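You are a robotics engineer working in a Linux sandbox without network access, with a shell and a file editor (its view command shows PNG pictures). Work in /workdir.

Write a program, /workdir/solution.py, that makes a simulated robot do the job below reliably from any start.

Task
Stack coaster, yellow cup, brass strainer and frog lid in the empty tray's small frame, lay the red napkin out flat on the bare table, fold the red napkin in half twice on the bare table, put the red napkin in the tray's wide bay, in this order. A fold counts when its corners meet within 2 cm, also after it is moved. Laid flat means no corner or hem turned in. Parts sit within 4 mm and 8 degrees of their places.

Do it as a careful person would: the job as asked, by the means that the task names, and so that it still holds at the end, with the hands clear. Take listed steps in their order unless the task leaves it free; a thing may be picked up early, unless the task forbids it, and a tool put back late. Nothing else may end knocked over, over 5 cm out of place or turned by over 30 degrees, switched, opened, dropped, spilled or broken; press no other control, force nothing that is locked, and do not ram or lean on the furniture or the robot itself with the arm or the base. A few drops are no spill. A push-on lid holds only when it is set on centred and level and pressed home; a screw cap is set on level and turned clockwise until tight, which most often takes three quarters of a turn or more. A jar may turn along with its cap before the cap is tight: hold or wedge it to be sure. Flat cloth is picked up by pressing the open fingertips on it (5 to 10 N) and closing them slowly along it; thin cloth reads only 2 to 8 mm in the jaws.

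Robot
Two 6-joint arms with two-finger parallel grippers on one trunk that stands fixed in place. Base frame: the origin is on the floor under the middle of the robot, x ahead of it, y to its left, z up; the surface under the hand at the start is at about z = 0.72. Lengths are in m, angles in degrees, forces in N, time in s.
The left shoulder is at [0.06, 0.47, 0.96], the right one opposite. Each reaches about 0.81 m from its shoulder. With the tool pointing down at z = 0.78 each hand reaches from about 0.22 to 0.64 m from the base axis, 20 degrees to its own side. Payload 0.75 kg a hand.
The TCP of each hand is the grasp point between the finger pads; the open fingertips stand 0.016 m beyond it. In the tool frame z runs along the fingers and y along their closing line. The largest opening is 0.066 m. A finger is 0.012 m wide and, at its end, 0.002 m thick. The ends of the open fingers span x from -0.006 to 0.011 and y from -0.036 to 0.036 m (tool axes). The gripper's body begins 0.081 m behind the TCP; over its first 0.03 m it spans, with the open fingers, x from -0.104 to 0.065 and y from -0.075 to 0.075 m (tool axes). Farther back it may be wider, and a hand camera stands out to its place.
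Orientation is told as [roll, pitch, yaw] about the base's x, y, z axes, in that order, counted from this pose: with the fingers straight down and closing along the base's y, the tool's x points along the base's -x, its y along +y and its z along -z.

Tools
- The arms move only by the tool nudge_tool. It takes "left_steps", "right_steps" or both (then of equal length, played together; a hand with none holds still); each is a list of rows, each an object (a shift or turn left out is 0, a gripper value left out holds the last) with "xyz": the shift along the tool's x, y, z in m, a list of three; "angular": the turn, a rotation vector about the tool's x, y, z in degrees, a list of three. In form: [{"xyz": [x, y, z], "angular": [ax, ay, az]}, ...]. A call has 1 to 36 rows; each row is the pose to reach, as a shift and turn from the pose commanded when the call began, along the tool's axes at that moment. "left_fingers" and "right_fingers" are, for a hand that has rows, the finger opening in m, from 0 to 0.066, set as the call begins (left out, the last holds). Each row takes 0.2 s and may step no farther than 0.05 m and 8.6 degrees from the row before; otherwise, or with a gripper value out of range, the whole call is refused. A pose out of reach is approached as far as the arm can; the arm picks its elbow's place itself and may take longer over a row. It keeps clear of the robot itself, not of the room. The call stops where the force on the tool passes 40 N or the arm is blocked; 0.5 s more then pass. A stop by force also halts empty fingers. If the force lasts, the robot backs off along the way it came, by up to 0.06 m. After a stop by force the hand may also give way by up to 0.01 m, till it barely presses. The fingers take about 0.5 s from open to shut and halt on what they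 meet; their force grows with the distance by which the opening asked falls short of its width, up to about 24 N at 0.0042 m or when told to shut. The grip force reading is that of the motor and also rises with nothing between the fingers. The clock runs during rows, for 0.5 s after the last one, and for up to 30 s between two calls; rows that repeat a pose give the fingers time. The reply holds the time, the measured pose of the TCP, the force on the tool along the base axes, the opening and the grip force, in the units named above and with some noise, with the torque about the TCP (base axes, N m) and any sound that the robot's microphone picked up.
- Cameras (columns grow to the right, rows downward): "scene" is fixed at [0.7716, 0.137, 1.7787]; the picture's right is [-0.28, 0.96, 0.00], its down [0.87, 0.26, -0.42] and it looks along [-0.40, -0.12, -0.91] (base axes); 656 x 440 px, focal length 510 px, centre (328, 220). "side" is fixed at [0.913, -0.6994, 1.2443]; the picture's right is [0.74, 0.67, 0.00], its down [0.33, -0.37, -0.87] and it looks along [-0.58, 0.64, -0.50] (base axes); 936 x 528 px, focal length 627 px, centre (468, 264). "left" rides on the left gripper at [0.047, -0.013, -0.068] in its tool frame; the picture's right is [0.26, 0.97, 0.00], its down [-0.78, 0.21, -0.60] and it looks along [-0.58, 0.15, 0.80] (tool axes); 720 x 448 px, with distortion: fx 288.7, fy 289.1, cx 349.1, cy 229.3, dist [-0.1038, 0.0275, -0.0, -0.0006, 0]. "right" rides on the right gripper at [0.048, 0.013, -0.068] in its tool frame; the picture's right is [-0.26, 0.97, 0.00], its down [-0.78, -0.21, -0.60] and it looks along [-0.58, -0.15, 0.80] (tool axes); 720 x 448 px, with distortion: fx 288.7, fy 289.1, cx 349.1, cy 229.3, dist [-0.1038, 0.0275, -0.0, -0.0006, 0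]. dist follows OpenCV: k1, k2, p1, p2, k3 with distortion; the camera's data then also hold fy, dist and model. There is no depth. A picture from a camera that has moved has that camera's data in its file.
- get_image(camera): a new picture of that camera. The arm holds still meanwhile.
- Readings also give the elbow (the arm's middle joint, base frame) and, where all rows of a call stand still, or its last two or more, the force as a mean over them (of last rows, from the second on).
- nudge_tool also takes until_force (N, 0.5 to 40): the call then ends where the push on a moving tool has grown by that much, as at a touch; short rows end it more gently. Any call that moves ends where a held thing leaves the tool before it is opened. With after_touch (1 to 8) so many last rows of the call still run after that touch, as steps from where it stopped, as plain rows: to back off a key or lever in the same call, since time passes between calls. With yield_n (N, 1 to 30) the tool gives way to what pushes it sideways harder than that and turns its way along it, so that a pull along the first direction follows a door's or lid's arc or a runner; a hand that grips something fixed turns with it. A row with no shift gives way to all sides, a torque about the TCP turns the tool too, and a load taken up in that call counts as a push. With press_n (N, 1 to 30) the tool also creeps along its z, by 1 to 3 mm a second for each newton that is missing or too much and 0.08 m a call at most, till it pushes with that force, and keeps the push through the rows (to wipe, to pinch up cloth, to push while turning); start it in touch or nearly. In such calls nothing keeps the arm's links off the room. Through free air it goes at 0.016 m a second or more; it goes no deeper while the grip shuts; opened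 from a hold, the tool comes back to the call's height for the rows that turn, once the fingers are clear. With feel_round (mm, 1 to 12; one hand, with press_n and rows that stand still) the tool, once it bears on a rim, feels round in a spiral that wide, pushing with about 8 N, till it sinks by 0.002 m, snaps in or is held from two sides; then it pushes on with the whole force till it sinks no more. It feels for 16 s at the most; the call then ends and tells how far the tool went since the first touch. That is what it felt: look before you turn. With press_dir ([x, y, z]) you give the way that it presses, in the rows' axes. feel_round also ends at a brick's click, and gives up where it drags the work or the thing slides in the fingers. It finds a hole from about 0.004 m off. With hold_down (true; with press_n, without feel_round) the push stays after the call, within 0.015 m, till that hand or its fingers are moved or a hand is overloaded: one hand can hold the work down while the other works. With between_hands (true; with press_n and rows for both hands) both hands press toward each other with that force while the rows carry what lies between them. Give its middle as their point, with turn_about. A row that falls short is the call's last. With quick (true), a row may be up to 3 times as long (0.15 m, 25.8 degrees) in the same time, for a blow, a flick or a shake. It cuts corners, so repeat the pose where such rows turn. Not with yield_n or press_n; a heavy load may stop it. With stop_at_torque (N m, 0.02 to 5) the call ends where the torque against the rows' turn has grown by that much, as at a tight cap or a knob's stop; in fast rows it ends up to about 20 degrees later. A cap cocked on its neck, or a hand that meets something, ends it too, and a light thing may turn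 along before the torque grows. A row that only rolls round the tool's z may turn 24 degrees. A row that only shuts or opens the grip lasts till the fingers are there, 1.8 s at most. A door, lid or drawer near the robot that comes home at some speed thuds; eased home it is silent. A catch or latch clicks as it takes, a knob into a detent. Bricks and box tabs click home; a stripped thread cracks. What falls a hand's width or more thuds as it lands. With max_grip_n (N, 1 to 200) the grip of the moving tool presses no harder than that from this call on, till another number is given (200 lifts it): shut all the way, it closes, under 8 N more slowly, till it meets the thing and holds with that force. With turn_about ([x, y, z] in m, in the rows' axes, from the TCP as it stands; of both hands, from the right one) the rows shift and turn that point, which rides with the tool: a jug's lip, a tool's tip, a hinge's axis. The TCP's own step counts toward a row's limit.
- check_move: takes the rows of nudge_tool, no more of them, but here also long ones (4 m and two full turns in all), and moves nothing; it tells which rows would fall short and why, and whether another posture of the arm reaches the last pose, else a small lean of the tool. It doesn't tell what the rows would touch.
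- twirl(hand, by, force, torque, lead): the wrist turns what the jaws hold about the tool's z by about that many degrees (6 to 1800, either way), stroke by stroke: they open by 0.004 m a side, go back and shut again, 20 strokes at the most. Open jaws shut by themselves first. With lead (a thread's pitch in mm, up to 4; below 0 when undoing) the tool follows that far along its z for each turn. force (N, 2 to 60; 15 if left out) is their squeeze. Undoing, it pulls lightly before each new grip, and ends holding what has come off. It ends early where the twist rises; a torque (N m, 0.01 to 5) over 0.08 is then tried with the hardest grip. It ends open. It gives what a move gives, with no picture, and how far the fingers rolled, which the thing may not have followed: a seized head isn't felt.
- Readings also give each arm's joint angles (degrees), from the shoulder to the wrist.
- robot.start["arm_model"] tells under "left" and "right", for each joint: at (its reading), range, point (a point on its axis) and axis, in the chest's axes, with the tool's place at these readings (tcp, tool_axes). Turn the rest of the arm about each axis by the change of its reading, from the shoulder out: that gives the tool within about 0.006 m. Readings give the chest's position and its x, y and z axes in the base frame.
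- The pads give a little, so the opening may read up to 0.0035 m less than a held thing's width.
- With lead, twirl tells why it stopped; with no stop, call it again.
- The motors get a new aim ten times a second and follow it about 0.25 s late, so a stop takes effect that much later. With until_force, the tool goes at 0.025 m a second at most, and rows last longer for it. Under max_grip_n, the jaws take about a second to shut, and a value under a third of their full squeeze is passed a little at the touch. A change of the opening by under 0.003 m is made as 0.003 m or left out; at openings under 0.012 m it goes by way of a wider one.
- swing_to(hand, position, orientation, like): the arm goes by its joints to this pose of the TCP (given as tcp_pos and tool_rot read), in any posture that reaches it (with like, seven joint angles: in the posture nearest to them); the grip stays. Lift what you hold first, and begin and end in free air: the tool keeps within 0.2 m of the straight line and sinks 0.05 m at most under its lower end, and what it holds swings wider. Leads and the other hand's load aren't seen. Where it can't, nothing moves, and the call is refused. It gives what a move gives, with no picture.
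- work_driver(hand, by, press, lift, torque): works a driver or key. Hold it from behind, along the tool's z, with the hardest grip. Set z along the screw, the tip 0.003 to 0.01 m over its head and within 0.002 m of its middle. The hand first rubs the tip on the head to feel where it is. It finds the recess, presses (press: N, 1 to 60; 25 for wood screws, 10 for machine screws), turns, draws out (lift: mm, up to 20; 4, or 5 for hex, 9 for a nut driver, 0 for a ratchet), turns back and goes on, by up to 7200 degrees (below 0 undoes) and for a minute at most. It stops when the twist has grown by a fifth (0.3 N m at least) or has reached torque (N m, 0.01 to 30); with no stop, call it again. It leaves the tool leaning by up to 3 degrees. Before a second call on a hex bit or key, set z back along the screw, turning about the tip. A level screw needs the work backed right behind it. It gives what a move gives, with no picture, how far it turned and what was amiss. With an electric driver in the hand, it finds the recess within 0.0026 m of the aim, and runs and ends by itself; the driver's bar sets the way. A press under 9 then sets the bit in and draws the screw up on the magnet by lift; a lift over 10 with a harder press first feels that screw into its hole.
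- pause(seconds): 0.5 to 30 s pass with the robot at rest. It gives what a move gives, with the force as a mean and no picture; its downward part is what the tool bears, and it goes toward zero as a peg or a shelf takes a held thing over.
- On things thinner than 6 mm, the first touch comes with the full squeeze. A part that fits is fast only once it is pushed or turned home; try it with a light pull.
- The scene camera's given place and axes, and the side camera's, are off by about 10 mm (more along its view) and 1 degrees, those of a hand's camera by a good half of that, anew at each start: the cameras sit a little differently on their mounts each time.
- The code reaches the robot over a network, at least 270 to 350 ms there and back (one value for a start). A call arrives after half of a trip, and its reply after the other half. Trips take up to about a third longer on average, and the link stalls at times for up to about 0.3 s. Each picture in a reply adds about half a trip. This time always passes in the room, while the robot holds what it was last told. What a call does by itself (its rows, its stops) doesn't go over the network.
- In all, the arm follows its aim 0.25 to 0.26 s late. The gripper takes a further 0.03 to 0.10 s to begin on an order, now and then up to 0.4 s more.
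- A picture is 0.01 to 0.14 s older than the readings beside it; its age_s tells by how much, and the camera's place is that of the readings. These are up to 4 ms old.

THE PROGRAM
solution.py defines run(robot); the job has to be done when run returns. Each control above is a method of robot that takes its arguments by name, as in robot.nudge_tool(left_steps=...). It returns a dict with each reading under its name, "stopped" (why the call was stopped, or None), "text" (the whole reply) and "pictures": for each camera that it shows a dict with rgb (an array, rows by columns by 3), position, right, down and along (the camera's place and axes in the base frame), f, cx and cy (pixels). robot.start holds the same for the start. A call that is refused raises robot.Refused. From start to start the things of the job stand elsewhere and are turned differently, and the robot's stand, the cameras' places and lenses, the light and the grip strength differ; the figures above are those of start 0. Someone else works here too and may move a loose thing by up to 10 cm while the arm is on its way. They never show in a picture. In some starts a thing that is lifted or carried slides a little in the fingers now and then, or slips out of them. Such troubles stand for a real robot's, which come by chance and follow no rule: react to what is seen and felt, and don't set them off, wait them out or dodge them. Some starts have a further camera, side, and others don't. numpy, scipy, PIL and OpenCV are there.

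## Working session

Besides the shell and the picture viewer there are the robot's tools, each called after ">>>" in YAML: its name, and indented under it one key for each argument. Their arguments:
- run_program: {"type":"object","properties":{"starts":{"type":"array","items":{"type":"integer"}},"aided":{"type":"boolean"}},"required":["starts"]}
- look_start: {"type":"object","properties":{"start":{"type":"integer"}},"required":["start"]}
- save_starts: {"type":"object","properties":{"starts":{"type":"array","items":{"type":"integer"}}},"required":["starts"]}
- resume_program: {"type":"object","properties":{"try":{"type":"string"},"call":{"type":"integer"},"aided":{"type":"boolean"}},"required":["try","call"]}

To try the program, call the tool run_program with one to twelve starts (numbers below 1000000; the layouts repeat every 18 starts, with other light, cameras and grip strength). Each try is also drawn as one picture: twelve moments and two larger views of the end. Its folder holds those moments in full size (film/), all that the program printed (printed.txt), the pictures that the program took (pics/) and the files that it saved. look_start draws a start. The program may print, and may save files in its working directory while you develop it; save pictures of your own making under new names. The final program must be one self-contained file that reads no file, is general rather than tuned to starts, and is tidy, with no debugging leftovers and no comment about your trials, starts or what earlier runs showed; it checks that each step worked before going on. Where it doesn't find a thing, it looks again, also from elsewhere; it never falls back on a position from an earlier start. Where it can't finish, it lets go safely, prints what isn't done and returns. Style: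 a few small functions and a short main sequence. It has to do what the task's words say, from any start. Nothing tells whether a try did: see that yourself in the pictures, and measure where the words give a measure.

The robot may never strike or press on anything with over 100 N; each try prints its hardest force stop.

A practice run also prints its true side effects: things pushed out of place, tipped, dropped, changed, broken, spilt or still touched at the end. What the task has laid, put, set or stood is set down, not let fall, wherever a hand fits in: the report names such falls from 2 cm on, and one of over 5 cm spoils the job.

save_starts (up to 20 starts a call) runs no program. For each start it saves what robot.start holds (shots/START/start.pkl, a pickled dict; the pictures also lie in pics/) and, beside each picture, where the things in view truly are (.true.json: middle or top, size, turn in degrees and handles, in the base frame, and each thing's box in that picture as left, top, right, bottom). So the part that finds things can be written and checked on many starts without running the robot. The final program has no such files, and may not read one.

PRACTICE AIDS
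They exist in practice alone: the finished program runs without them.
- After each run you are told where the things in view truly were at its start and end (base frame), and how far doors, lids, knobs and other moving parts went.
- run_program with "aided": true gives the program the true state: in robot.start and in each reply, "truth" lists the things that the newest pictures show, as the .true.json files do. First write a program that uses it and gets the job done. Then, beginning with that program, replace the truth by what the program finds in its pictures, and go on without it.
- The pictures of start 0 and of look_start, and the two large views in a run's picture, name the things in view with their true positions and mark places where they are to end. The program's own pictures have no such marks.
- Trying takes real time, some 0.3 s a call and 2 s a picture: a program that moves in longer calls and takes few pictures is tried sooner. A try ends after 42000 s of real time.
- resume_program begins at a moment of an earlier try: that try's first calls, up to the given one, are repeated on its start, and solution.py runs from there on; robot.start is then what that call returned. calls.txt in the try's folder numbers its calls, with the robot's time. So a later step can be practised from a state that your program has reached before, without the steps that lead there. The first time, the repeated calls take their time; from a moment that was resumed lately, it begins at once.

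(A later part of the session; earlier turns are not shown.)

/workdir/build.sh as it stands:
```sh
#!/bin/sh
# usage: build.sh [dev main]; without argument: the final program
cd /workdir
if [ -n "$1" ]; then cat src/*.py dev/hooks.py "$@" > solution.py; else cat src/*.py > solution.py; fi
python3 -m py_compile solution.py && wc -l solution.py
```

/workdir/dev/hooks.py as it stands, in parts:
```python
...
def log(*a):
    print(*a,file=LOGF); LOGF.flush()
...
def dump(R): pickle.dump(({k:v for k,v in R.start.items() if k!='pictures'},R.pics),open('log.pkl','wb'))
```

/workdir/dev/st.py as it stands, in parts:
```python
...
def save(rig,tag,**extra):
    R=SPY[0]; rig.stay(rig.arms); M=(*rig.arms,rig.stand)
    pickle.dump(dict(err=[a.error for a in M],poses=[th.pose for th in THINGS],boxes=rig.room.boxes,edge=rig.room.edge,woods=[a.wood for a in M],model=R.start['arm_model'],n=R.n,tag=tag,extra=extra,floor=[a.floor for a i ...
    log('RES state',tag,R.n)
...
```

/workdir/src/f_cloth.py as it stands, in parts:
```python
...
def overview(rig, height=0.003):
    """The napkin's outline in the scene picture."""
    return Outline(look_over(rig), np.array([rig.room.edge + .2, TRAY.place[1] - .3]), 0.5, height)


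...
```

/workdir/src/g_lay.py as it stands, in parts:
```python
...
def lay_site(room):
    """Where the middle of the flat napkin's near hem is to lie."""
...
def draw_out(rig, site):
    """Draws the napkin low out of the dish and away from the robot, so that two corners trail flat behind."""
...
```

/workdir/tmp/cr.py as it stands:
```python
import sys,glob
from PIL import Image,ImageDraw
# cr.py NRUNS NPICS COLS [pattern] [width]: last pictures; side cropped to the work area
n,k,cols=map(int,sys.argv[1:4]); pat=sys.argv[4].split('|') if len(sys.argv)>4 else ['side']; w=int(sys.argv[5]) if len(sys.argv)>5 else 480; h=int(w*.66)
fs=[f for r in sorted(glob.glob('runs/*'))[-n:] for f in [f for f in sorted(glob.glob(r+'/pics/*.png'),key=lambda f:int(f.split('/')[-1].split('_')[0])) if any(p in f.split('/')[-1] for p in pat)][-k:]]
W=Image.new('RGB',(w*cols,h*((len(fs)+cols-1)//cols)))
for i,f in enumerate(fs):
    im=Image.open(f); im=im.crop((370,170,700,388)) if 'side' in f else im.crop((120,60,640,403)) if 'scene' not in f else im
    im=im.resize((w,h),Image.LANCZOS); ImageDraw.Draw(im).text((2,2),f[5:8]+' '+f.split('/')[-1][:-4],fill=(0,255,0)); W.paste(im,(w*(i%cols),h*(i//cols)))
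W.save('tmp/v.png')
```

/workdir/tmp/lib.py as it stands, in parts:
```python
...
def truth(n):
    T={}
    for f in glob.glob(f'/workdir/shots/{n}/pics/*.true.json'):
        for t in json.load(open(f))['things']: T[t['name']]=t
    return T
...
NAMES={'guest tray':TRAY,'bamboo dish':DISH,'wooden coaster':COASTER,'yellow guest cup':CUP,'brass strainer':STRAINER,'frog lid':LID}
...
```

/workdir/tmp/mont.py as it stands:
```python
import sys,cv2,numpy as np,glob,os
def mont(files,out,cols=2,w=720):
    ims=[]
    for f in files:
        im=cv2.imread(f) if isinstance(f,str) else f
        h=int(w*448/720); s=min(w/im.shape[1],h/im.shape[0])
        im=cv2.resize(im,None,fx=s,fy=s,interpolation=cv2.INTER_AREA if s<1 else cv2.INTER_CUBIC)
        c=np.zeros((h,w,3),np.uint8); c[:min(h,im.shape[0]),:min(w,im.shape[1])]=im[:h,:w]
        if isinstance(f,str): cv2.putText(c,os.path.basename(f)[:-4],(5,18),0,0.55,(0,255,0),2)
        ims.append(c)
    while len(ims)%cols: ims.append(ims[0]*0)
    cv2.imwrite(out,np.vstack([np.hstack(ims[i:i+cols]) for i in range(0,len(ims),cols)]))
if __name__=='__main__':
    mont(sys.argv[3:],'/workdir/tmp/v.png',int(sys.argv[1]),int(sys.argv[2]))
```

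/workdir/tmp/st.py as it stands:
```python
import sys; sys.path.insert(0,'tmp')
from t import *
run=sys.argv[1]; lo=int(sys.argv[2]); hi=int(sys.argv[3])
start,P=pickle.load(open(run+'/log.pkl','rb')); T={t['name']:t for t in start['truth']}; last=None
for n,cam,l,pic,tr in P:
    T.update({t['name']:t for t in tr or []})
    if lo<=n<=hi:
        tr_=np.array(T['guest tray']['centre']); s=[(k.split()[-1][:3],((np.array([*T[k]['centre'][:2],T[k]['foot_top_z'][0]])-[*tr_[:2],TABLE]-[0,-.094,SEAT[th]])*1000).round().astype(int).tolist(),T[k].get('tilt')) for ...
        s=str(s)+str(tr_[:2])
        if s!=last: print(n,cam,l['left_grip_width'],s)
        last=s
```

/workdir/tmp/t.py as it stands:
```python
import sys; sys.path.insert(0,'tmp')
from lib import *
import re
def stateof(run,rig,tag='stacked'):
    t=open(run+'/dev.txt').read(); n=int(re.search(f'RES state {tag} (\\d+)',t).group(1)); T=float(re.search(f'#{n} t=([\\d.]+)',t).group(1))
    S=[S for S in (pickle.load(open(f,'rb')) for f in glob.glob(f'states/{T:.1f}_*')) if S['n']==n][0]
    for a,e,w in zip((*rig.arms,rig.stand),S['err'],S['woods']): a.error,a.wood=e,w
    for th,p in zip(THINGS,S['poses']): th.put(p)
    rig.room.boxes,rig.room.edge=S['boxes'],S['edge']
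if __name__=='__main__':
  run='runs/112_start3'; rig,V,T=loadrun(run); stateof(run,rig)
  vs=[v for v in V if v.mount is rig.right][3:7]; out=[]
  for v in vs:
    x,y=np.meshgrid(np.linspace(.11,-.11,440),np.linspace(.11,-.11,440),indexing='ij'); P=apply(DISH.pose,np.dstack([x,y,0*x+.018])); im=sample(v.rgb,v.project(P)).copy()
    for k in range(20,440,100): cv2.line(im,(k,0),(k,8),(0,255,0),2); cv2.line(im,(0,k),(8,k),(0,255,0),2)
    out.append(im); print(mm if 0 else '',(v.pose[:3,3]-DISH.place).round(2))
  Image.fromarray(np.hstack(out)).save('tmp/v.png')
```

```bash
cd /workdir && cat dev/hooks.py dev/st.py dev/log1.py dev/x11.py tmp/dry.py
```

```text
# ---- dev hooks
import re, pickle, os, time, builtins, traceback
np.set_printoptions(precision=4,suppress=True,linewidth=200)
T0=time.time(); LOGF=open('dev.txt','w')
def log(*a):
    print(*a,file=LOGF); LOGF.flush()
class Spy:
    def __init__(s,robot):
        s.r=robot; s.start=robot.start; s.Refused=robot.Refused; s.n=0; s.T={}; s.last=robot.start; s.see(robot.start); s.pics=[]
    def see(s,r):
        for t in r.get('truth',[]) or []: s.T[t['name']]=t
    def nudge_tool(s,**k):
        s.n+=1; r=s.r.nudge_tool(**k); s.see(r); s.last=r
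        hs=[h for h in ('left','right') if h+'_steps' in k]
        log(f"#{s.n} t={r['t']} rt={time.time()-T0:.0f}",len(k[hs[0]+'_steps']),{a:b for a,b in k.items() if 'steps' not in a},*[f"{h[0]}:{r[h+'_tcp_pos']}{r[h+'_tool_rot']} F{r[h+'_force']} w{r[h+'_grip_width']}" for h in hs],r['stopped'] or '',[l for l in r['text'].split('\n') if not re.match(r't:|(left|right)_(tcp_pos|tool_rot|force|torque|grip_width|grip_force|joint angles|elbow):|chest |stops so|\w+ joints allow',l)] or '')
        return r
    def get_image(s,**k):
        s.n+=1; r=s.r.get_image(**k); s.see(r); log(f'#{s.n} pic',k)
        s.pics.append((s.n,k['camera'],{a:b for a,b in s.last.items() if a not in('pictures','arm_model')},{a:b for a,b in r['pictures'][k['camera']].items() if a!='rgb'},r.get('truth')))
        return r
    def __getattr__(s,a):
        def f(**k):
            s.n+=1; r=getattr(s.r,a)(**k); log(f'#{s.n}',a,r['text'][:300] if a=='check_move' else ''); return r
        return f
def load_cal(rig,run):
    for arm in rig.arms:
        p=pickle.load(open(f'/workdir/{run}/p2_{arm.side}.pkl','rb'))[0]
        arm.error=np.r_[p[:6],p[18:21],p[6:12]]
        arm.error[4]+=p[16]*0.0
def nap(R,*cams):
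    for c in cams or ['scene']: R.get_image(camera=c)
    t=R.T['red napkin']; log('NAP',t['own_corners'],t['lies_open'],t['top_z']); return np.array(t['own_corners'])
JL=[]
_move=Rig.move
def _spy_move(self,*st,**k):
    pre={a:(a.joints.copy(),a.play.copy()) for a in st[0]}; ok=_move(self,*st,**k)
    for a,g in st[-1].items():
        log('   miss',a.side[0],((a.tip-g[:3,3])*1000).round(1))
    return ok
Rig.move=_spy_move
def devrig(robot,run='runs/003_start0',start=0):
    R=Spy(robot)
    if 'arm_model' not in R.start:
        log('no arm model'); R.start=dict(R.start); R.start['arm_model']=pickle.load(open(f'/workdir/shots/{start}/start.pkl','rb'))['arm_model']
    rig=Rig(R)
    if run: load_cal(rig,run)
    import glob,json
    T={t['name']:t for f in glob.glob(f'/workdir/shots/{start}/pics/*.true.json') for t in json.load(open(f))['things']}
    t=np.array(T['guest tray']['centre']); d=T['bamboo dish']; room=rig.room
    room.put('tray',t,[.095,.14,.008]); room.put('stack',[t[0],t[1]-.0915,.775],[.026,.026,.055])
    room.put('dish',d['centre'],[.086,.086,.011],d['yaw']); room.put('crate',[t[0]+.115+.2,t[1]+.04+.2,.875],[.2,.2,.155])
    return R,rig
def diag(c,i):
    d=unit(unit((c[i-1]-c[i])*[1,1,0])+unit((c[(i+1)%4]-c[i])*[1,1,0])); return d
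def sides(c): return (norm((c-np.roll(c,-1,0))[:,:2])*1000).round(), (norm((c-np.roll(c,2,0))[:2,:2])*1000).round()
def hview(R,arm): return View(R.get_image(camera=arm.side)['pictures'][arm.side],arm)
def redpts(v,h=.002):
    t=v.tints-v.mount.wood; m=((t[...,0]-t[...,1]>.3)&(v.rgb[...,0]>50)&(t[...,1]<.05)).astype(np.uint8); m=cv2.morphologyEx(m,cv2.MORPH_OPEN,np.ones((3,3)))
    cs=cv2.findContours(m,cv2.RETR_EXTERNAL,cv2.CHAIN_APPROX_NONE)[0]
    return v.ground(max(cs,key=cv2.contourArea)[:,0],h)
def popq():
    L=open('/workdir/dev/q.txt').read().strip().split('\n'); open('/workdir/dev/q.txt','w').write('\n'.join(L[1:])+'\n'); log('RES Q',L[0]); return eval(L[0])
EDGE=.011; FLOOR={'left':.0005,'right':.005}
def cpose(p,yaw,lean):
    g=hand_pose(np.zeros(3),yaw,lean); return shifted(g,np.array(p)-apply(g,[EDGE,0,0]))
def spose(a,corner,yaw,lean,bite,z=0):
    for le in np.arange(lean,61,2.):
        inn=min(.017,.003/np.tan(np.radians(max(le,1))))
        g=cpose(at_height(np.array([corner[0],corner[1],0])+toward(yaw)*(bite-inn),FLOOR[a.side]+z),yaw,le)
        if norm(apply(g,[0,0,-.216])-a.shoulder)<.572: return g
    log('RES FAR',a.side,corner,yaw,z); return g
def up(G,z): return {a:shifted(g,UP*z) for a,g in G.items()}
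def dsweep(R,rig,G,w=.05,press=6,pic=False,**k):
    rig.move(up(G,.06),up(G,.02),grip=w); rig.move(up(G,-.001),speed=.05,free=False)
    for a,g in G.items():
        d0=(a.tip-g[:3,3])*1000
        rig.press(a,press,3); d1=(a.tip-g[:3,3])*1000
        if pic: R.get_image(camera=a.side)
        rig.press(a,press,2,0)
        log('RES sweep',a.side,d0.round(),d1.round(),((a.tip-g[:3,3])*1000).round(),'w',a.width)
        if pic: R.get_image(camera=a.side)
    return all(a.width>.0006 for a in G)
def pair(rig,mid,psi,half,z,lean,bite=.023,spread=45):
    """poses that put the held corners at mid +- half across heading psi"""
    mid=np.array([mid[0],mid[1],0]); le=lean if np.ndim(lean) else (lean,lean)
    return {a:spose(a,mid+s*half*toward(psi+90),psi-s*spread,l,bite,z) for a,s,l in zip(rig.arms,(1,-1),le)}
def seecorner(R,a,guess,yaw,h=.004,r=.05):
    P=redpts(hview(R,a),h); P=P[norm((P-guess)[:,:2])<r]; p=P[np.argmin(P@toward(yaw))]; log('RES see',a.side,((p-guess)*1000).round()[:2]); return p
def scenepts(R):
    return redpts(View(R.get_image(camera='scene')['pictures']['scene'],Stand()))
def span(rig): return norm(rig.left.tip-rig.right.tip)
def rpose(a,p,yaw,lean):
    """nearest pose in reach"""
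    best=None
    for dy in (0,10,-10,20,-20,30,-30,40,-40):
        for le in np.arange(lean,50,3.):
            g=hand_pose(p,yaw+dy,le)
            if norm(apply(g,[0,0,-.216])-a.shoulder)<.57:
                cost=abs(dy)+1.2*(le-lean)
                if best is None or cost<best[0]: best=(cost,g)
                break
    if best is None: log('RES FAR',a.side,p); return g
    return best[1]
def tips(rig,mid,psi,half,z,lean,spread=45):
    return {a:rpose(a,at_height(np.array([*mid[:2],0])+s*half*toward(psi+90),z+FLOOR[a.side]),psi-s*spread,lean) for a,s in zip(rig.arms,(1,-1))}
def spread4(c): return (max(norm(a-b) for a in c for b in c)*1000).round(), ((c-c.mean(0))*1000).round().tolist()
def tilted(tip,yaw,to,tilt):
    """heading yaw, fingers tilted toward heading `to`"""
    return frame(turn(-toward(to+90)*np.radians(tilt))@hand_pose(tip,yaw)[:3,:3],tip)
def mm(v): return (np.asarray(v)*1000).round().astype(int).tolist()
def loc(v,psi): return mm(np.asarray(v)@level([0,0,0],psi)[:3,:3])
def show(P):
    z=P[:3,2]; return f"hd{heading(P[:3,1])-90:.0f} t{np.degrees(np.arccos(min(1,-z[2]))):.0f}>{heading(z):.0f}"
_ease=Rig.ease
def _spy_ease(self,st,*a,**k):
    e,w=_ease(self,st,*a,**k); log('RES STRAIN' if w>.003 else '   ease',round(w*1000,1),[show(p) for p in e[-1].values()]); return e,w
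Rig.ease=_spy_ease
def rolled(a,low,h,tilt,w,cam=1):
    """lower fingertip at low, pointing toward heading h"""
    v=toward(h)*np.cos(np.radians(tilt))+UP*np.sin(np.radians(tilt))
    return tilted(np.array(low)+v*(w/2+.002),h+90*cam,h,tilt)
NAMES={'guest tray':TRAY,'bamboo dish':DISH,'wooden coaster':COASTER,'yellow guest cup':CUP,'brass strainer':STRAINER,'frog lid':LID}

TN={v:k for k,v in NAMES.items()}; SPY=[]
def tfoot(th):
    t=SPY[0].T.get(TN[th]); return np.array([*t['centre'][:2],t['foot_top_z'][0]]) if t else np.full(3,np.nan)
def trel(th):
    """true foot relative to the true seat"""
    t=SPY[0].T.get(TN[th]); return mm(tfoot(th)-tfoot(TRAY)-[0,-.094,SEAT[th]]),t.get('tilt'),round(wrap(t['yaw']+90,180),1) if th is COASTER else ''
def wrapfn(name,after):
    f=globals()[name]
    def g(*a,**k):
        try: r=f(*a,**k)
        except Trouble as e: log('RES',name,'Trouble',e); raise
        try: after(r,*a,**k)
        except Exception: log('RES hookerr',traceback.format_exc()[-300:])
        return r
    globals()[name]=g
def dump(R): pickle.dump(({k:v for k,v in R.start.items() if k!='pictures'},R.pics),open('log.pkl','wb'))
# ---- states and cloth logging
def skey(r): return f"/workdir/states/{r['t']:.1f}_{r['left_joint angles'][0]:.0f}_{r['right_joint angles'][1]:.0f}.pkl"
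def save(rig,tag,**extra):
    R=SPY[0]; rig.stay(rig.arms); M=(*rig.arms,rig.stand)
    pickle.dump(dict(err=[a.error for a in M],poses=[th.pose for th in THINGS],boxes=rig.room.boxes,edge=rig.room.edge,woods=[a.wood for a in M],model=R.start['arm_model'],n=R.n,tag=tag,extra=extra,floor=[a.floor for a in rig.arms],play=[a.play for a in rig.arms],sent=[a.sent for a in rig.arms]),open(skey(R.last),'wb'))
    log('RES state',tag,R.n)
def begin(robot,force=None):
    R=Spy(robot); SPY.append(R)
    if R.start['t']<1: return R,Rig(R),None,{}
    import glob
    key=lambda f:np.array([float(x) for x in f.split('/')[-1][:-4].split('_')])
    fs=sorted(glob.glob('/workdir/states/*.pkl'),key=lambda f:np.abs(key(f)-key(skey(R.start))).sum())
    if force: fs=glob.glob(f'/workdir/states/{force}*.pkl')
    log('state file',fs[0],skey(R.start))
    S=pickle.load(open(fs[0],'rb')); R.start=dict(R.start); R.start['arm_model']=S['model']; rig=Rig(R); R.n=S['n']
    for a,e,w in zip((*rig.arms,rig.stand),S['err'],S['woods']): a.error,a.wood=e,w
    for th,p in zip(THINGS,S['poses']): th.put(p)
    for a,p,s in zip(rig.arms,S.get('play',[]),S.get('sent',[])):
        if not force: a.play,a.sent=p,s
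    for a,f in zip(rig.arms,S.get('floor',[])): a.floor=f
    rig.room.boxes,rig.room.edge=S['boxes'],S['edge']
    return R,rig,S['tag'],S['extra']
HAS={}
def tc(pic=True):
    """true corners in the model's frame"""
    R=SPY[0]
    if pic:
        if HAS.get('side',True):
            try: R.get_image(camera='side')
            except Exception: HAS['side']=False; R.n-=0
        if not HAS.get('side',True): R.get_image(camera='scene')
    if 'red napkin' not in R.T: return np.zeros((4,3))
    g=(TRAY.place-tfoot(TRAY))*[1,1,0]
    return np.array(R.T['red napkin']['own_corners'])+np.nan_to_num(g)
def tn(): t=SPY[0].T.get('red napkin',{}); return t.get('lies_open'),t.get('top_z')
def sloc(st,v): v=np.asarray(v); return mm([v@st.along,v@st.across,v[2]])
def nearest(c,p): return int(np.argmin(norm((c-p)[:,:2])))
def wide(c): return int(max(norm(a-b) for a in c for b in c)*1000)
def h_draw(r,rig,site): c=tc(); log('RES heap',mm(c-site),tn())
wrapfn('draw_out',h_draw)
def h_over(r,rig,h=None):
    c=tc(False); log('RES  overview area',round(r.area,4),'tips',[(nearest(c,t[0]),mm(t[0]-c[nearest(c,t[0])])[:2],round(t[1])) for t in r.tips()],tn())
wrapfn('overview',h_over)
def h_close(r,rig,corners,w):
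    c=tc(False); log('RES  close',r and [(a.side[0],nearest(c,t[0]),mm(t[0]-c[nearest(c,t[0])]),round(t[1])) for a,t in r.items()])
wrapfn('close_ups',h_close)
def h_sweep(r,rig,goals,w):
    c=tc(); log('RES  sweep',r,[(a.side[0],a.width,show(g),mm(a.tip-g[:3,3]),[mm((p-a.tip)@a.pose[:3,:3]) for p in c if norm(p-a.tip)<.05]) for a,g in goals.items()])
wrapfn('sweep',h_sweep)
def h_spread(r,rig,site): c=tc(); log('RES spread',sides(c),tn())
wrapfn('spread',h_spread)
def h_lay(r,rig): c=tc(False); log('RES laid',mm(norm(r-np.roll(r,1,0))),mm(norm(r-np.roll(r,2,0))[:2]),'true',*sides(c),tn(),[mm(p-c[nearest(c,p)])[:2] for p in r])
wrapfn('lay_out',h_lay)
def h_plan(r,rig): log('RES strip',r.origin[:2],r.yaw,r.side); HAS['strip']=r
wrapfn('plan_strip',h_plan)
def h_hang(r,rig,start,st): c=tc(); log('RES half',round(r,4),[a.width for a in rig.arms])
wrapfn('hang_and_land',h_hang)
def h_lower(r,rig,g,w):
    c=tc(False); st=HAS['strip']; log('RES lower',[(sloc(st,p-st.origin)[:2],sloc(st,p-c[nearest(c,p)])[:2],'SAME'*int(norm(p-q)<1e-9)) for p,q in zip(r,g)]); HAS['low']=[nearest(c,p) for p in r]
wrapfn('lower_corners',h_lower)
TOPS=[]
def top(view,st,h=.003):
    a,c=np.meshgrid(np.arange(-.03,.31,.0006),np.arange(.04,-.18,-.0006)); pts=st.origin+a[...,None]*st.along+c[...,None]*st.across+UP*h
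    im=sample(view.rgb,view.project(pts)).copy()
    for x in np.arange(0,.3,.05): cv2.line(im,(int((x+.03)/.0006),0),(int((x+.03)/.0006),400),(0,255,0),1)
    for y in np.arange(0,-.16,-.05): cv2.line(im,(0,int((.04-y)/.0006)),(600,int((.04-y)/.0006)),(0,255,0),1)
    TOPS.append(im); cv2.imwrite(f'top{len(TOPS)}.png',im[...,::-1])
def order4(st,c):
    i=np.argsort(c@st.along); n=sorted(i[:2],key=lambda k:c[k,2]); f=sorted(i[2:],key=lambda k:c[k,2]); return [n[1],n[0],f[0],f[1]]
def rel(st,c,o): return [sloc(st,p-o) for p in c]
def h_f1(r,rig,corners):
    if r is None: return log('RES F1 none')
    c=tc(); out=[]
    for b in HAS['low'][::-r.side]:
        t=min((i for i in range(4) if i not in HAS['low']),key=lambda i:norm(c[i]-c[b])); out.append((sloc(r,c[b]-r.origin),sloc(r,c[t]-c[b])))
    log('RES F1 (bottom, top-bottom) near',*out[0],'far',*out[1],round(r.yaw))
wrapfn('fold_once',h_f1)
def h_sides(r,rig,st):
    c=tc(False); HAS.setdefault('o',order4(st,c)); log('RES sides',[sloc(st,p.mean(0)-st.origin)[:2] for p in r.values()],HAS.get('ends'),rel(st,c[HAS['o']],st.origin))
wrapfn('middles',h_sides)
def h_mid(r,rig,st,sd): O,C=st.arms(rig); rig.look(O); c=tc(); HAS.setdefault('o',order4(st,c)); log('RES middle',r,O.width,C.width,sloc(st,O.tip-sd[O].mean(0)),sloc(st,C.tip-sd[C].mean(0)),rel(st,c[HAS['o']],O.tip))
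wrapfn('pinch_middle',h_mid)
def h_f2(r,rig,st,sd=None):
    if r is None: return log('RES F2 none')
    c=tc(); fl=Strip([0,0],0,st.side); log('RES F2',wide(c),rel(fl,c[HAS['o']],at_height(c.mean(0),0)),sloc(fl,c.mean(0)-r))
    park(rig); top(rig.look(),Strip(c.mean(0)-[.2,0,0],0,st.side))
wrapfn('fold_again',h_f2)
def dg(c,o,yaw): return mm((c[HAS['o']]-o)@level([0,0,0],yaw)[:3,:3])
def h_oc(r,rig,g,out): c=tc(False); log('RES  corner',mm(r-g)[:2],dg(c,r,out))
wrapfn('open_corner',h_oc)
def h_lp(r,rig,corner,yaw): c=tc(); log('RES PACKET',r,wide(c),dg(c,corner,yaw),tn())
wrapfn('lay_packet',h_lp)
def h_stow(r,rig,tip,out): park(rig); rig.look(); c=tc(); log('RES STOW',r,wide(c),mm(c[np.argsort(c[:,2])]-apply(TRAY.pose,[0,.044,0])))
wrapfn('stow',h_stow)

def DBG(rig,st,name):
    O,C=st.arms(rig); rig.look(O); c=tc(); HAS.setdefault('o',order4(st,c)); log('RES',name,O.width,C.width,sloc(st,O.tip-st.origin),sloc(st,C.tip-st.origin),rel(st,c[HAS['o']],st.origin))
def variant(robot):
    r=np.random.default_rng(int(robot.start['pictures']['scene']['rgb'].sum())); return dict(fin=int(r.integers(2)))
def run(robot):
    global HOLD
    P.update(popq() if robot.start['t']>1 else {}); STOP=P.get('stop')
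    if robot.start['t']<1: P.update(variant(robot)); log('RES P',P)
    R,rig,tag,X=begin(robot,P.get('force'))
    try:
        if tag is None:
            survey(rig)
            for p in PARTS: stack(rig,p)
            park(rig); rig.look(); log('RES final',[trel(p)[:2] for p in PARTS]); tag='stacked'; save(rig,tag)
        if tag=='stacked' and STOP!=tag:
            X['corners']=lay_out(rig); tag='laid'; save(rig,tag,**X)
        if tag=='laid' and STOP!=tag:
            st=fold_once(rig,X['corners'])
            if st is None: raise Trouble('f1')
            X['strip']=(st.origin,st.yaw,st.side); tag='once'; save(rig,tag,**X)
        if tag=='once' and STOP!=tag:
            st=Strip(*X['strip']); X['far']=fold_again(rig,st,X.get('sides') and dict(zip(rig.arms,X['sides'])))
            if X['far'] is None: raise Trouble('f2')
            tag='twice'; save(rig,tag,**X)
        if tag=='twice' and STOP!=tag:
            st=Strip(*X['strip'])
            if not gather(rig,X['far'],45*st.side): raise Trouble('gather')
            tag='even'; save(rig,tag,**X)
        if tag=='even' and STOP!=tag:
            st=Strip(*X['strip']); stow(rig,X['far'],45*st.side); save(rig,'stowed',**X)
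    except Trouble as e: log('RES Trouble',e); tc()
    except Exception: log('RES Error',traceback.format_exc()[-600:])
    dump(R)
import sys; sys.path.insert(0,'tmp')
from lib import *
class Dry(Rig):
    def __init__(s,n):
        Rig.__init__(s,Fake(startof(n))); T=truth(n); s.reset()
        for k,th in NAMES.items():
            th.put(level([*T[k]['centre'][:2],TABLE],wrap(T[k]['yaw']+90,90 if th is DISH else 180)))
        mark(s.room,TRAY,DISH); s.room.edge=TRAY.place[0]-.128; s.room.put('crate',at_height(TRAY.place+[.344,.231,0],.155),[.203,.203,.158])
    def reset(s): s.j4=s.j6=s.miss=s.worst=0; s.j5=99
    def stat(s):
        r=f"{s.j4:.0f}/{s.j5:.0f}/{s.j6:.0f}"+(f" MISS{s.miss*1000:.0f}" if s.miss>.002 else '')+(f" S{s.worst*1000:.0f}" if s.worst>.003 else ''); s.reset(); return r
    def ease(s,*a,**k):
        e,w=Rig.ease(s,*a,**k); s.worst=max(s.worst,w); return e,w
    def move(s,*st,speed=.14,grip=None,**k):
        for g in fill([now(st[0]),*st],.02,4):
            for a,p in g.items():
                a.joints,m=a.solve(p,a.joints); d=np.degrees(a.joints); s.miss=max(s.miss,m); s.j4=max(s.j4,abs(d[3])); s.j5=min(s.j5,d[4]); s.j6=max(s.j6,abs(d[5]))
                if grip is not None: a.width=max(grip,.003)
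        return True
    def stay(s,arms,rows=1,grip=None,**k):
        for a in arms:
            if grip is not None: a.width=.053 if k.get('max_grip_n')==22 else max(grip,.003)
    def look(s,arm=None): return None
def still_there(*a): return True
def in_hand(*a): pass
if __name__=='__main__':
  import lib; lib.still_there=still_there; lib.in_hand=in_hand
  for n in map(int,sys.argv[1:] or range(18)):
    r=Dry(n); o=[]
    try:
        park(r); tour(r); o.append('tour '+r.stat()); mark(r.room,*PARTS)
        for p in PARTS:
            del r.room.boxes[p.name]; c,*plan=plan_grip(r,p,p.pose,seat(p))
            if c>=NO_WAY: o.append(p.name[:3]+' NOWAY'); p.put(seat(p))
            else: shift(r,p,seat(p),*plan); o.append(f"{p.name[:3]} {plan[0].side[0]}{plan[1]},{plan[2]:.0f},{plan[3]:.0f} "+r.stat())
            mark(r.room,p)
        park(r); r.reset()
        class O: middle=DISH.place
        lib.overview=lambda *a:O; draw_out(r,lay_site(r.room)); o.append('draw '+r.stat()+str(r.right.tip[:2].round(2)))
    except Trouble as e: o.append(str(e)+r.stat())
    print(n,' | '.join(o))
```

```bash
cd /workdir && cat tmp/lib.py && cat r.sh v2.sh && grep RES runs/123_start23/dev.txt | cut -c1-260 | tail -20; tail -5 runs/123_start23/printed.txt
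```

```text
import sys; sys.path.insert(0,"/workdir/tmp")
import pickle,sys,json,glob,time
for f in sorted(glob.glob('/workdir/src/*.py')): exec(compile(open(f).read(),f,'exec'))
np.set_printoptions(precision=3,suppress=True,linewidth=200)
def truth(n):
    T={}
    for f in glob.glob(f'/workdir/shots/{n}/pics/*.true.json'):
        for t in json.load(open(f))['things']: T[t['name']]=t
    return T
def startof(n): return pickle.load(open(f'/workdir/shots/{n}/start.pkl','rb'))
def furnish_true(room,T):
    t=np.array(T['guest tray']['centre']); d=T['bamboo dish']
    room.put('tray',t,[.095,.14,.008]); room.put('stack',[t[0],t[1]-.0915,.775],[.026,.026,.055])
    room.put('dish',d['centre'],[.086,.086,.011],d['yaw']); room.put('crate',[t[0]+.115+.2,t[1]+.04+.2,.875],[.2,.2,.155])
NAMES={'guest tray':TRAY,'bamboo dish':DISH,'wooden coaster':COASTER,'yellow guest cup':CUP,'brass strainer':STRAINER,'frog lid':LID}
def tpose(t):
    return level([*t['centre'][:2],t['foot_top_z'][0] if 'foot_top_z' in t else TABLE],t['yaw']+90)
def draw(view,things,im=None,s=1):
    im=cv2.resize(view.rgb[...,::-1].copy(),None,fx=s,fy=s,interpolation=cv2.INTER_CUBIC) if im is None else im
    for th in things:
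        p=view.project(apply(th.pose,th.hull))
        if np.abs(p).max()<3000: cv2.polylines(im,[cv2.convexHull(((p+.5)*s*16-8).astype(np.int32))],True,(0,255,0),1,cv2.LINE_AA,4)
    return im
from mont import mont
from PIL import Image
class Fake:
    def __init__(s,start): s.start=start
def loadrun(run):
    start,P=pickle.load(open(run+'/log.pkl','rb')); rig=Rig(Fake(start)); V=[]; T={t['name']:t for t in start.get('truth',[])}
    F=sorted([f for f in glob.glob(run+'/pics/*.png') if '/000_' not in f],key=lambda f:int(f.split('/')[-1].split('_')[0]))[-len(P):]
    for (n,cam,last,pic,tr),f in zip(P,F):
        for a in rig.arms: a.note(last)
        T.update({t['name']:t for t in tr or []})
        m=rig.stand if cam=='scene' else getattr(rig,cam,None)
        if m is None: continue
        v=View({**pic,'rgb':np.array(Image.open(f).convert('RGB'))},m,[a for a in rig.arms if a is not m]); v.n=n; v.f=f; v.T=dict(T); V.append(v)
    return rig,V,T
#!/bin/sh
cd /workdir; for r in $(ls -d runs/* | tail -$1); do echo $r; grep -E "^RES|Error|Trouble|blocked|out of reach" $r/dev.txt $r/printed.txt -h | cut -c1-240; done; python3 tmp/cr.py "$@"
#!/bin/sh
# v2.sh NRUNS NSIDE : RES lines, last scene picture and last side pictures of each run
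cd /workdir; date; R=$(ls runs | tail -$1); for r in $R; do echo $r; grep RES runs/$r/dev.txt | grep -v "overview\|  close"| cut -c1-200; done
python3 tmp/sc.py x "$R" "-1" none 300; python3 - $2 $R <<'P'
import sys,glob
from PIL import Image
k=int(sys.argv[1]); R=sys.argv[2:]; a=Image.open('tmp/v.png'); W=Image.new('RGB',(300+360*k,300*len(R)))
for i,r in enumerate(R):
    W.paste(a.crop((300*(i%6),300*(i//6),300*(i%6)+300,300*(i//6)+300)),(0,300*i))
    fs=sorted(glob.glob(f'runs/{r}/pics/*_side.png'),key=lambda f:int(f.split('/')[-1].split('_')[0]))[-k:] if k else []
    for j,f in enumerate(fs): W.paste(Image.open(f).crop((300,90,660,390)),(300+360*j,300*i))
W.save('tmp/v.png')
P
RES  close [('l', 2, [2, 0, 2], 3)]
RES  sweep True [('l', 0.0019, 'hd8 t10>8', [1, -1, 0], [[19, 0, -3]])]
RES  close [('r', 3, [0, -1, -3], 123)]
RES  sweep True [('r', 0.0018, 'hd-243 t25>117', [3, -1, -2], [[17, -1, -15]])]
RES spread (array([274., 258., 253., 262.]), array([366., 375.])) (0.87, 0.75)
RES  overview area 0.0675 tips [(3, [3, 1], 50), (3, [3, 1], 50), (0, [-2, 0], 133), (1, [-3, -5], -132), (2, [1, -6], -26), (2, [1, -6], -26)] (0.92, 0.737)
RES laid [264, 248, 265, 268] [369, 370] true [275. 268. 255. 268.] [375. 378.] (0.92, 0.737) [[3, -4], [1, 3], [-2, 0], [-1, -7]]
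RES state laid 237
RES strip [0.2877 0.0884] -45 -1
RES  close [('l', 2, [2, -1, 1], -35), ('r', 3, [4, 1, 1], 51)]
RES  sweep True [('l', 0.0019, 'hd-46 t10>-46', [-3, -5, 0], [[17, 2, -18]]), ('r', 0.0022, 'hd44 t10>44', [3, 3, -2], [[17, 2, -3]])]
RES half 0.119 [0.0019, 0.0022]
RES lower [([-5, 11], [2, -2], ''), ([268, 0], [4, -19], 'SAME')]
RES lower [([-5, 11], [0, -2], 'SAME'), ([268, 0], [0, 4], 'SAME')]
RES lower [([-3, 11], [2, -2], ''), ([268, 0], [1, 2], 'SAME')]
RES F1 (bottom, top-bottom) near [-2, 2, 3] [12, 8, 24] far [273, -1, 1] [-12, 6, 0] -43
RES state once 268
RES STRAIN 11.7 ['hd-104 t54>-104']
RES fold_again Trouble no clear way for the arms
RES Trouble no clear way for the arms
```

```bash
cd /workdir && python3 - <<'E'
import sys; sys.path.insert(0,'tmp')
from lib import *
for n in range(18):
    T=truth(n); print(n,[k for k in NAMES if k not in T], T.get('guest tray',{}).get('centre'), T['bamboo dish']['centre'], T['bamboo dish']['yaw'], [ (k,T[k]['centre']) for k in T if 'bay' in k or 'frame' in k] if 'guest tray' not in T else '')
print(list(truth(0)))
E
```

```text
0 [] [0.385, 0.32, 0.728] [0.401, -0.297, 0.731] -86.0 
1 [] [0.385, 0.32, 0.728] [0.41, -0.265, 0.731] -77.0 
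2 [] [0.485, 0.37, 0.728] [0.53, -0.273, 0.731] -83.0 
3 [] [0.435, 0.37, 0.728] [0.471, -0.211, 0.731] -82.0 
4 [] [0.385, 0.32, 0.728] [0.427, -0.33, 0.731] -101.0 
5 [] [0.385, 0.42, 0.728] [0.419, -0.262, 0.731] -97.0 
6 [] [0.335, 0.32, 0.728] [0.421, -0.285, 0.731] -80.0 Traceback (most recent call last):
  File "<stdin>", line 4, in <module>
KeyError: 'centre'
```

```bash
cd /workdir && python3 - <<'E'
import sys; sys.path.insert(0,'tmp')
from lib import *
T=truth(7); print([ (k,T[k]) for k in T if 'bay' in k or 'frame' in k]); print(list(T))
for n in range(18):
    T=truth(n); print(n,[k for k in NAMES if k not in T], T.get('guest tray',{}).get('centre'), T['bamboo dish']['centre'], T['bamboo dish']['yaw'])
E
```

```text
[("tray's wide bay", {'name': "tray's wide bay", 'top': [0.385, 0.364, 0.726], 'size': [0.178, 0.176], 'yaw': -90.0})]
['wooden coaster', 'yellow guest cup', 'brass strainer', 'frog lid', 'red napkin', 'bare table', "tray's wide bay", 'bamboo dish', 'box lid', 'gift box', 'purple-banded tea cup', 'wood-grain tea cup', 'tea serving jug']
0 [] [0.385, 0.32, 0.728] [0.401, -0.297, 0.731] -86.0
1 [] [0.385, 0.32, 0.728] [0.41, -0.265, 0.731] -77.0
2 [] [0.485, 0.37, 0.728] [0.53, -0.273, 0.731] -83.0
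3 [] [0.435, 0.37, 0.728] [0.471, -0.211, 0.731] -82.0
4 [] [0.385, 0.32, 0.728] [0.427, -0.33, 0.731] -101.0
5 [] [0.385, 0.42, 0.728] [0.419, -0.262, 0.731] -97.0
6 [] [0.335, 0.32, 0.728] [0.421, -0.285, 0.731] -80.0
7 ['guest tray'] None [0.5, -0.269, 0.731] -127.0
8 [] [0.385, 0.32, 0.728] [0.464, -0.354, 0.731] -92.0
9 [] [0.385, 0.22, 0.728] [0.458, -0.387, 0.731] -98.0
10 [] [0.385, 0.22, 0.728] [0.441, -0.404, 0.731] -108.0
11 [] [0.385, 0.42, 0.728] [0.475, -0.173, 0.731] -110.0
12 [] [0.485, 0.42, 0.728] [0.609, -0.19, 0.731] -68.0
13 [] [0.385, 0.42, 0.728] [0.496, -0.188, 0.731] -87.0
14 [] [0.385, 0.42, 0.728] [0.387, -0.203, 0.731] -94.0
15 [] [0.435, 0.37, 0.728] [0.486, -0.223, 0.731] -99.0
16 [] [0.335, 0.27, 0.728] [0.447, -0.345, 0.731] -90.0
17 [] [0.335, 0.37, 0.728] [0.325, -0.312, 0.731] -102.0
```

```bash
cd /workdir && python3 - <<'E'
import re
s=open('tmp/lib.py').read()
s=s.replace("""T[t['name']]=t
    return T
def startof""","""T[t['name']]=t
    if 'guest tray' not in T: b=T["tray's wide bay"]['top']; T['guest tray']=dict(centre=[b[0],b[1]-.044,.728],yaw=-90.,foot_top_z=[.72,.736])
    return T
def startof""")
open('tmp/lib.py','w').write(s)
E
time python3 tmp/dry.py 2>&1 | tail -20
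```

```text
0 tour 53/16/101 | coa l-10,-106,0 11/46/82 | cup l20,-31,-7 30/23/63 | str l5,-43,-37 21/34/52 | lid l5,-55,-37 0/43/1 | draw 17/36/77[0.47 0.07]
1 tour 46/16/102 | coa l45,18,-180 87/17/158 | cup l10,-29,-37 32/31/156 | str l5,-42,-37 0/42/0 | lid l5,-49,-37 0/42/1 | draw 17/36/81[0.47 0.07]
2 tour 40/17/99 | coa NOWAY | cup l35,-26,-65 65/22/107 | str l10,-43,-25 51/33/92 | lid l5,45,-25 6/50/87 | draw 16/36/79[0.52 0.03]
3 tour 48/18/98 | coa l-25,-124,-0 28/43/94 | cup l20,-23,-57 28/25/60 | str l35,-40,-67 67/19/112 | lid l5,-43,-57 54/32/96 | draw 15/36/72[0.52 0.03]
4 tour 60/16/98 | coa l5,28,-0 10/34/56 | cup l25,-32,-77 47/26/91 | str l10,-40,-37 34/34/76 | lid l5,-58,-37 0/43/2 | draw 17/36/67[0.47 0.07]
5 tour 48/18/115 | coa l-5,-83,0 9/30/67 | cup l25,-23,-74 51/27/108 | str l5,-38,-24 38/36/92 | lid l5,-53,-24 2/27/12 | draw 17/36/61[0.47 0.07]
6 tour 52/14/99 | coa NOWAY | cup l15,-42,-72 21/24/53 | str l5,-50,-42 15/36/46 | lid l5,-63,-42 0/39/2 | draw 17/36/81[0.47 0.07]
7 tour 61/16/94 | coa l20,35,0 41/21/82 | cup l25,-30,-77 47/26/91 | str l15,-43,-37 34/27/76 | lid l5,-60,-37 1/37/2 | draw 17/36/61[0.47 0.07]
8 tour 62/16/100 | coa l45,29,-180 76/17/158 | cup l30,-38,-77 62/24/156 | str l5,-46,-37 46/33/88 | lid l10,-58,-37 1/36/3 | draw 17/36/80[0.47 0.07]
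9 tour 78/14/109 | coa NOWAY | cup r40,16,51 43/24/62 | str r40,12,51 67/22/100 | lid l15,-60,-47 15/32/22 | draw 13/42/79[ 0.47 -0.01]
10 tour 80/11/110 | coa NOWAY | cup l25,-40,-77 35/26/66 | str l35,-44,-87 59/18/101 | lid l15,-61,-77 49/33/88 | draw 13/40/73[ 0.47 -0.01]
11 tour 45/18/115 | coa l0,-74,-0 6/32/63 | cup l20,-26,-64 40/24/84 | str l5,-34,-24 27/34/70 | lid l5,-40,-24 0/32/1 | draw 17/36/53[0.47 0.07]
12 tour 43/18/109 | coa l-25,-131,-0 28/33/100 | cup l25,-23,-49 39/23/71 | str l5,-35,-19 28/32/59 | lid l10,-31,-19 0/40/1 | draw 25/36/91[0.52 0.03]
13 tour 43/18/108 | coa l5,-116,0 8/26/84 | cup l20,-24,-64 39/24/84 | str l5,-30,-24 27/35/70 | lid l5,18,-24 3/38/33 | draw 17/36/65[0.47 0.07]
14 tour 43/17/108 | coa l-20,-48,0 11/38/32 | cup l15,-32,-64 25/26/68 | str l5,-38,-24 18/36/60 | lid l5,-50,-24 0/34/2 | draw 17/36/54[0.47 0.07]
15 tour 42/18/98 | coa NOWAY | cup l35,-35,-67 73/19/118 | str l5,-36,-27 56/32/99 | lid l20,-43,-47 19/25/40 | draw 15/36/59[0.52 0.03]
16 tour 68/14/100 | coa NOWAY | cup l35,-48,-7 77/21/123 | str l5,-46,-47 58/32/102 | lid l5,-63,-47 0/42/1 | draw 14/42/81[0.47 0.04]
17 tour 44/17/110 | coa l5,17,0 7/25/43 | cup l5,-32,-35 5/31/41 | str l5,-45,-35 0/35/1 | lid l5,-54,-35 0/28/1 | draw 17/31/59[0.47 0.07]
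real	0m25.980s
user	0m26.009s
sys	0m0.016s
```

```bash
cd /workdir && python3 - <<'E'
s=open('dev/x11.py').read()
s=s.replace("""        if tag=='stacked' and STOP!=tag:
""","""        if tag=='stacked' and STOP=='heap':
            draw_out(rig,lay_site(rig.room)); log('RES site',lay_site(rig.room),rig.room.edge,rig.right.tip); o=overview(rig); save(rig,'stacked'); return dump(R)
        if tag=='stacked' and STOP!=tag:
""")
open('dev/x11.py','w').write(s)
E
./build.sh dev/st.py dev/log1.py dev/x11.py; for i in 1 2 3 4 5 6; do echo "dict(stop='heap')"; done > dev/q.txt; for s in 18 19 21 23 24 28 30 35; do grep -h "state stacked" runs/123_start$s/dev.txt | sed "s/^/$s /"; done
```

```text
1806 solution.py
18 RES state stacked 135
19 RES state stacked 207
21 RES state stacked 168
23 RES state stacked 172
24 RES state stacked 163
28 RES state stacked 144
30 RES state stacked 183
35 RES state stacked 201
```

>>> resume_program:
  try: "runs/112_start0"
  call: 128
  aided: true

```text
start 0: the program ran to its end; ended at 271 s after 16 calls; force stops 0; side effects: none; picture: runs/124_start0/film.png
truly, at the start (base frame, m): wooden coaster middle [0.597, 0.286, 0.728], turned 164.0 degrees; yellow guest cup middle [0.587, 0.156, 0.745], turned 103.0 degrees; brass strainer middle [0.428, 0.124, 0.736], turned 94.0 degrees; frog lid middle [0.366, 0.035, 0.737], turned -45.0 degrees; red napkin middle [0.399, -0.296, 0.738], its own corners [[0.318, -0.228, 0.749], [0.323, -0.365, 0.748], [0.481, -0.365, 0.725], [0.466, -0.215, 0.73]], 31% lying open; bare table top [0.493, 0.04, 0.72], turned -90.0 degrees; tray's wide bay top [0.385, 0.364, 0.726], turned -90.0 degrees; guest tray middle [0.385, 0.32, 0.728], turned -90.0 degrees; bamboo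 dish middle [0.401, -0.297, 0.731], turned -86.0 degrees; spare wooden slat middle [0.692, 0.385, 0.886], turned -90.0 degrees; white-rimmed tasting cup middle [0.795, 0.153, 0.754], turned -160.0 degrees
truly, at the end (base frame, m): wooden coaster middle [0.385, 0.226, 0.734], turned -90.0 degrees; yellow guest cup middle [0.384, 0.225, 0.765], turned 76.0 degrees; brass strainer middle [0.385, 0.225, 0.784], turned 100.0 degrees; frog lid middle [0.384, 0.224, 0.811], turned -6.0 degrees; red napkin middle [0.433, 0.05, 0.73], its own corners [[0.461, 0.154, 0.725], [0.319, 0.049, 0.721], [0.343, -0.073, 0.721], [0.502, 0.053, 0.721]], 39% lying open; bare table top [0.493, 0.04, 0.72], turned -90.0 degrees; tray's wide bay top [0.385, 0.364, 0.726], turned -90.0 degrees; guest tray middle [0.385, 0.32, 0.728], turned -90.0 degrees; bamboo dish middle [0.402, -0.297, 0.731], turned -86.0 degrees
```

>>> resume_program:
  try: "runs/112_start2"
  call: 150
  aided: true

```text
start 2: the program ran to its end; ended at 324 s after 18 calls; force stops 0; side effects: none; picture: runs/125_start2/film.png
truly, at the start (base frame, m): wooden coaster middle [0.743, 0.305, 0.728], turned 52.0 degrees; yellow guest cup middle [0.667, 0.168, 0.745], turned 4.0 degrees; brass strainer middle [0.491, 0.064, 0.736], turned -88.0 degrees; frog lid middle [0.484, 0.175, 0.737], turned -159.0 degrees; red napkin middle [0.527, -0.272, 0.738], its own corners [[0.443, -0.208, 0.749], [0.455, -0.345, 0.748], [0.613, -0.337, 0.725], [0.591, -0.188, 0.73]], 31% lying open; bare table top [0.593, 0.09, 0.72], turned -90.0 degrees; tray's wide bay top [0.485, 0.414, 0.726], turned -90.0 degrees; guest tray middle [0.485, 0.37, 0.728], turned -90.0 degrees; spare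 wooden slat middle [0.791, 0.435, 0.886], turned -90.0 degrees; white tea cup middle [0.802, 0.508, 0.872], turned 145.0 degrees; purple-banded tea cup middle [0.765, 0.585, 0.876], turned 171.0 degrees; bamboo dish middle [0.53, -0.273, 0.731], turned -83.0 degrees
truly, at the end (base frame, m): wooden coaster middle [0.484, 0.274, 0.734], turned -89.0 degrees; yellow guest cup middle [0.486, 0.274, 0.765], turned -19.0 degrees; brass strainer middle [0.486, 0.274, 0.784], turned -69.0 degrees; frog lid middle [0.485, 0.274, 0.811], turned 144.0 degrees; red napkin middle [0.484, -0.001, 0.73], its own corners [[0.495, 0.135, 0.723], [0.361, -0.031, 0.721], [0.492, -0.153, 0.721], [0.531, -0.042, 0.721]], 43% lying open; bare table top [0.593, 0.09, 0.72], turned -90.0 degrees; tray's wide bay top [0.485, 0.413, 0.726], turned -90.0 degrees; guest tray middle [0.485, 0.369, 0.728], turned -90.0 degrees
```

>>> resume_program:
  try: "runs/112_start9"
  call: 215
  aided: true

```text
start 9: the program ran to its end; ended at 455 s after 15 calls; force stops 0; side effects: none; picture: runs/126_start9/film.png
truly, at the start (base frame, m): wooden coaster middle [0.688, 0.188, 0.728], turned -2.0 degrees; yellow guest cup middle [0.61, -0.067, 0.745], turned -25.0 degrees; brass strainer middle [0.486, -0.085, 0.736], turned -78.0 degrees; frog lid middle [0.357, -0.051, 0.737], turned 148.0 degrees; red napkin middle [0.455, -0.385, 0.738], its own corners [[0.391, -0.301, 0.749], [0.366, -0.436, 0.748], [0.521, -0.471, 0.725], [0.539, -0.322, 0.73]], 32% lying open; bare table top [0.493, -0.06, 0.72], turned -90.0 degrees; tray's wide bay top [0.385, 0.264, 0.726], turned -90.0 degrees; guest tray middle [0.385, 0.22, 0.728], turned -90.0 degrees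; spare wooden slat middle [0.691, 0.285, 0.886], turned -90.0 degrees; bamboo dish middle [0.458, -0.387, 0.731], turned -98.0 degrees; white tea cup middle [0.702, 0.358, 0.872], turned 145.0 degrees; white-rimmed tasting cup middle [0.795, 0.053, 0.754], turned -160.0 degrees; purple-banded tea cup middle [0.665, 0.435, 0.876], turned 171.0 degrees
truly, at the end (base frame, m): wooden coaster middle [0.383, 0.126, 0.734], turned 90.0 degrees; yellow guest cup middle [0.383, 0.127, 0.765], turned 11.0 degrees; brass strainer middle [0.384, 0.127, 0.784], turned -103.0 degrees; frog lid middle [0.385, 0.127, 0.811], turned 143.0 degrees; red napkin middle [0.424, -0.019, 0.733], its own corners [[0.393, 0.058, 0.726], [0.327, -0.004, 0.721], [0.327, -0.125, 0.721], [0.487, -0.078, 0.739]], 35% lying open; bare table top [0.493, -0.06, 0.72], turned -90.0 degrees; tray's wide bay top [0.385, 0.264, 0.726], turned -90.0 degrees; guest tray middle [0.385, 0.22, 0.728], turned -90.0 degrees; bamboo dish middle [0.458, -0.387, 0.731], turned -98.0 degrees
truly, parts that move: tea scale tare button slides from 0 (shut) to 2 (open) mm: -0 at the start, -0 to -0 on the way, -0 at the end
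```

>>> resume_program:
  try: "runs/112_start17"
  call: 123
  aided: true

```text
start 17: the program ran to its end; ended at 267 s after 16 calls; force stops 0; side effects: none; picture: runs/127_start17/film.png
truly, at the start (base frame, m): wooden coaster middle [0.534, 0.303, 0.728], turned 107.0 degrees; yellow guest cup middle [0.534, 0.176, 0.745], turned 163.0 degrees; brass strainer middle [0.458, 0.067, 0.736], turned 55.0 degrees; frog lid middle [0.287, 0.162, 0.737], turned -83.0 degrees; red napkin middle [0.323, -0.311, 0.738], its own corners [[0.264, -0.223, 0.749], [0.231, -0.357, 0.748], [0.383, -0.4, 0.725], [0.41, -0.252, 0.73]], 31% lying open; bare table top [0.443, 0.09, 0.72], turned -90.0 degrees; tray's wide bay top [0.335, 0.414, 0.726], turned -90.0 degrees; spare wooden slat middle [0.642, 0.435, 0.886], turned -90.0 degrees; guest tray middle [0.335, 0.37, 0.728], turned -90.0 degrees; white tea cup middle [0.652, 0.508, 0.872], turned 145.0 degrees; bamboo dish middle [0.325, -0.312, 0.731], turned -102.0 degrees; purple-banded tea cup middle [0.615, 0.585, 0.876], turned 171.0 degrees; white-rimmed tasting cup middle [0.745, 0.203, 0.754], turned -160.0 degrees; two-frog rock figurine middle [0.731, 0.473, 0.823], turned -90.0 degrees; wide white-rimmed tea cup middle [0.71, 0.532, 0.838], turned -176.0 degrees; moss-green koi tea cup middle [0.792, 0.486, 0.852], turned 135.0 degrees
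truly, at the end (base frame, m): wooden coaster middle [0.336, 0.276, 0.734], turned 90.0 degrees; yellow guest cup middle [0.335, 0.275, 0.765], turned 160.0 degrees; brass strainer middle [0.334, 0.274, 0.784], turned 67.0 degrees; frog lid middle [0.334, 0.276, 0.811], turned -44.0 degrees; red napkin middle [0.406, 0.048, 0.73], its own corners [[0.411, 0.162, 0.723], [0.273, 0.048, 0.721], [0.357, -0.097, 0.721], [0.463, 0.064, 0.721]], 42% lying open; bare table top [0.443, 0.09, 0.72], turned -90.0 degrees; tray's wide bay top [0.335, 0.414, 0.726], turned -90.0 degrees; bamboo dish middle [0.326, -0.312, 0.731], turned -102.0 degrees; guest tray middle [0.335, 0.37, 0.728], turned -90.0 degrees
truly, parts that move: tea scale tare button slides from 0 (shut) to 2 (open) mm: -0 at the start, -0 to -0 on the way, -0 at the end
```

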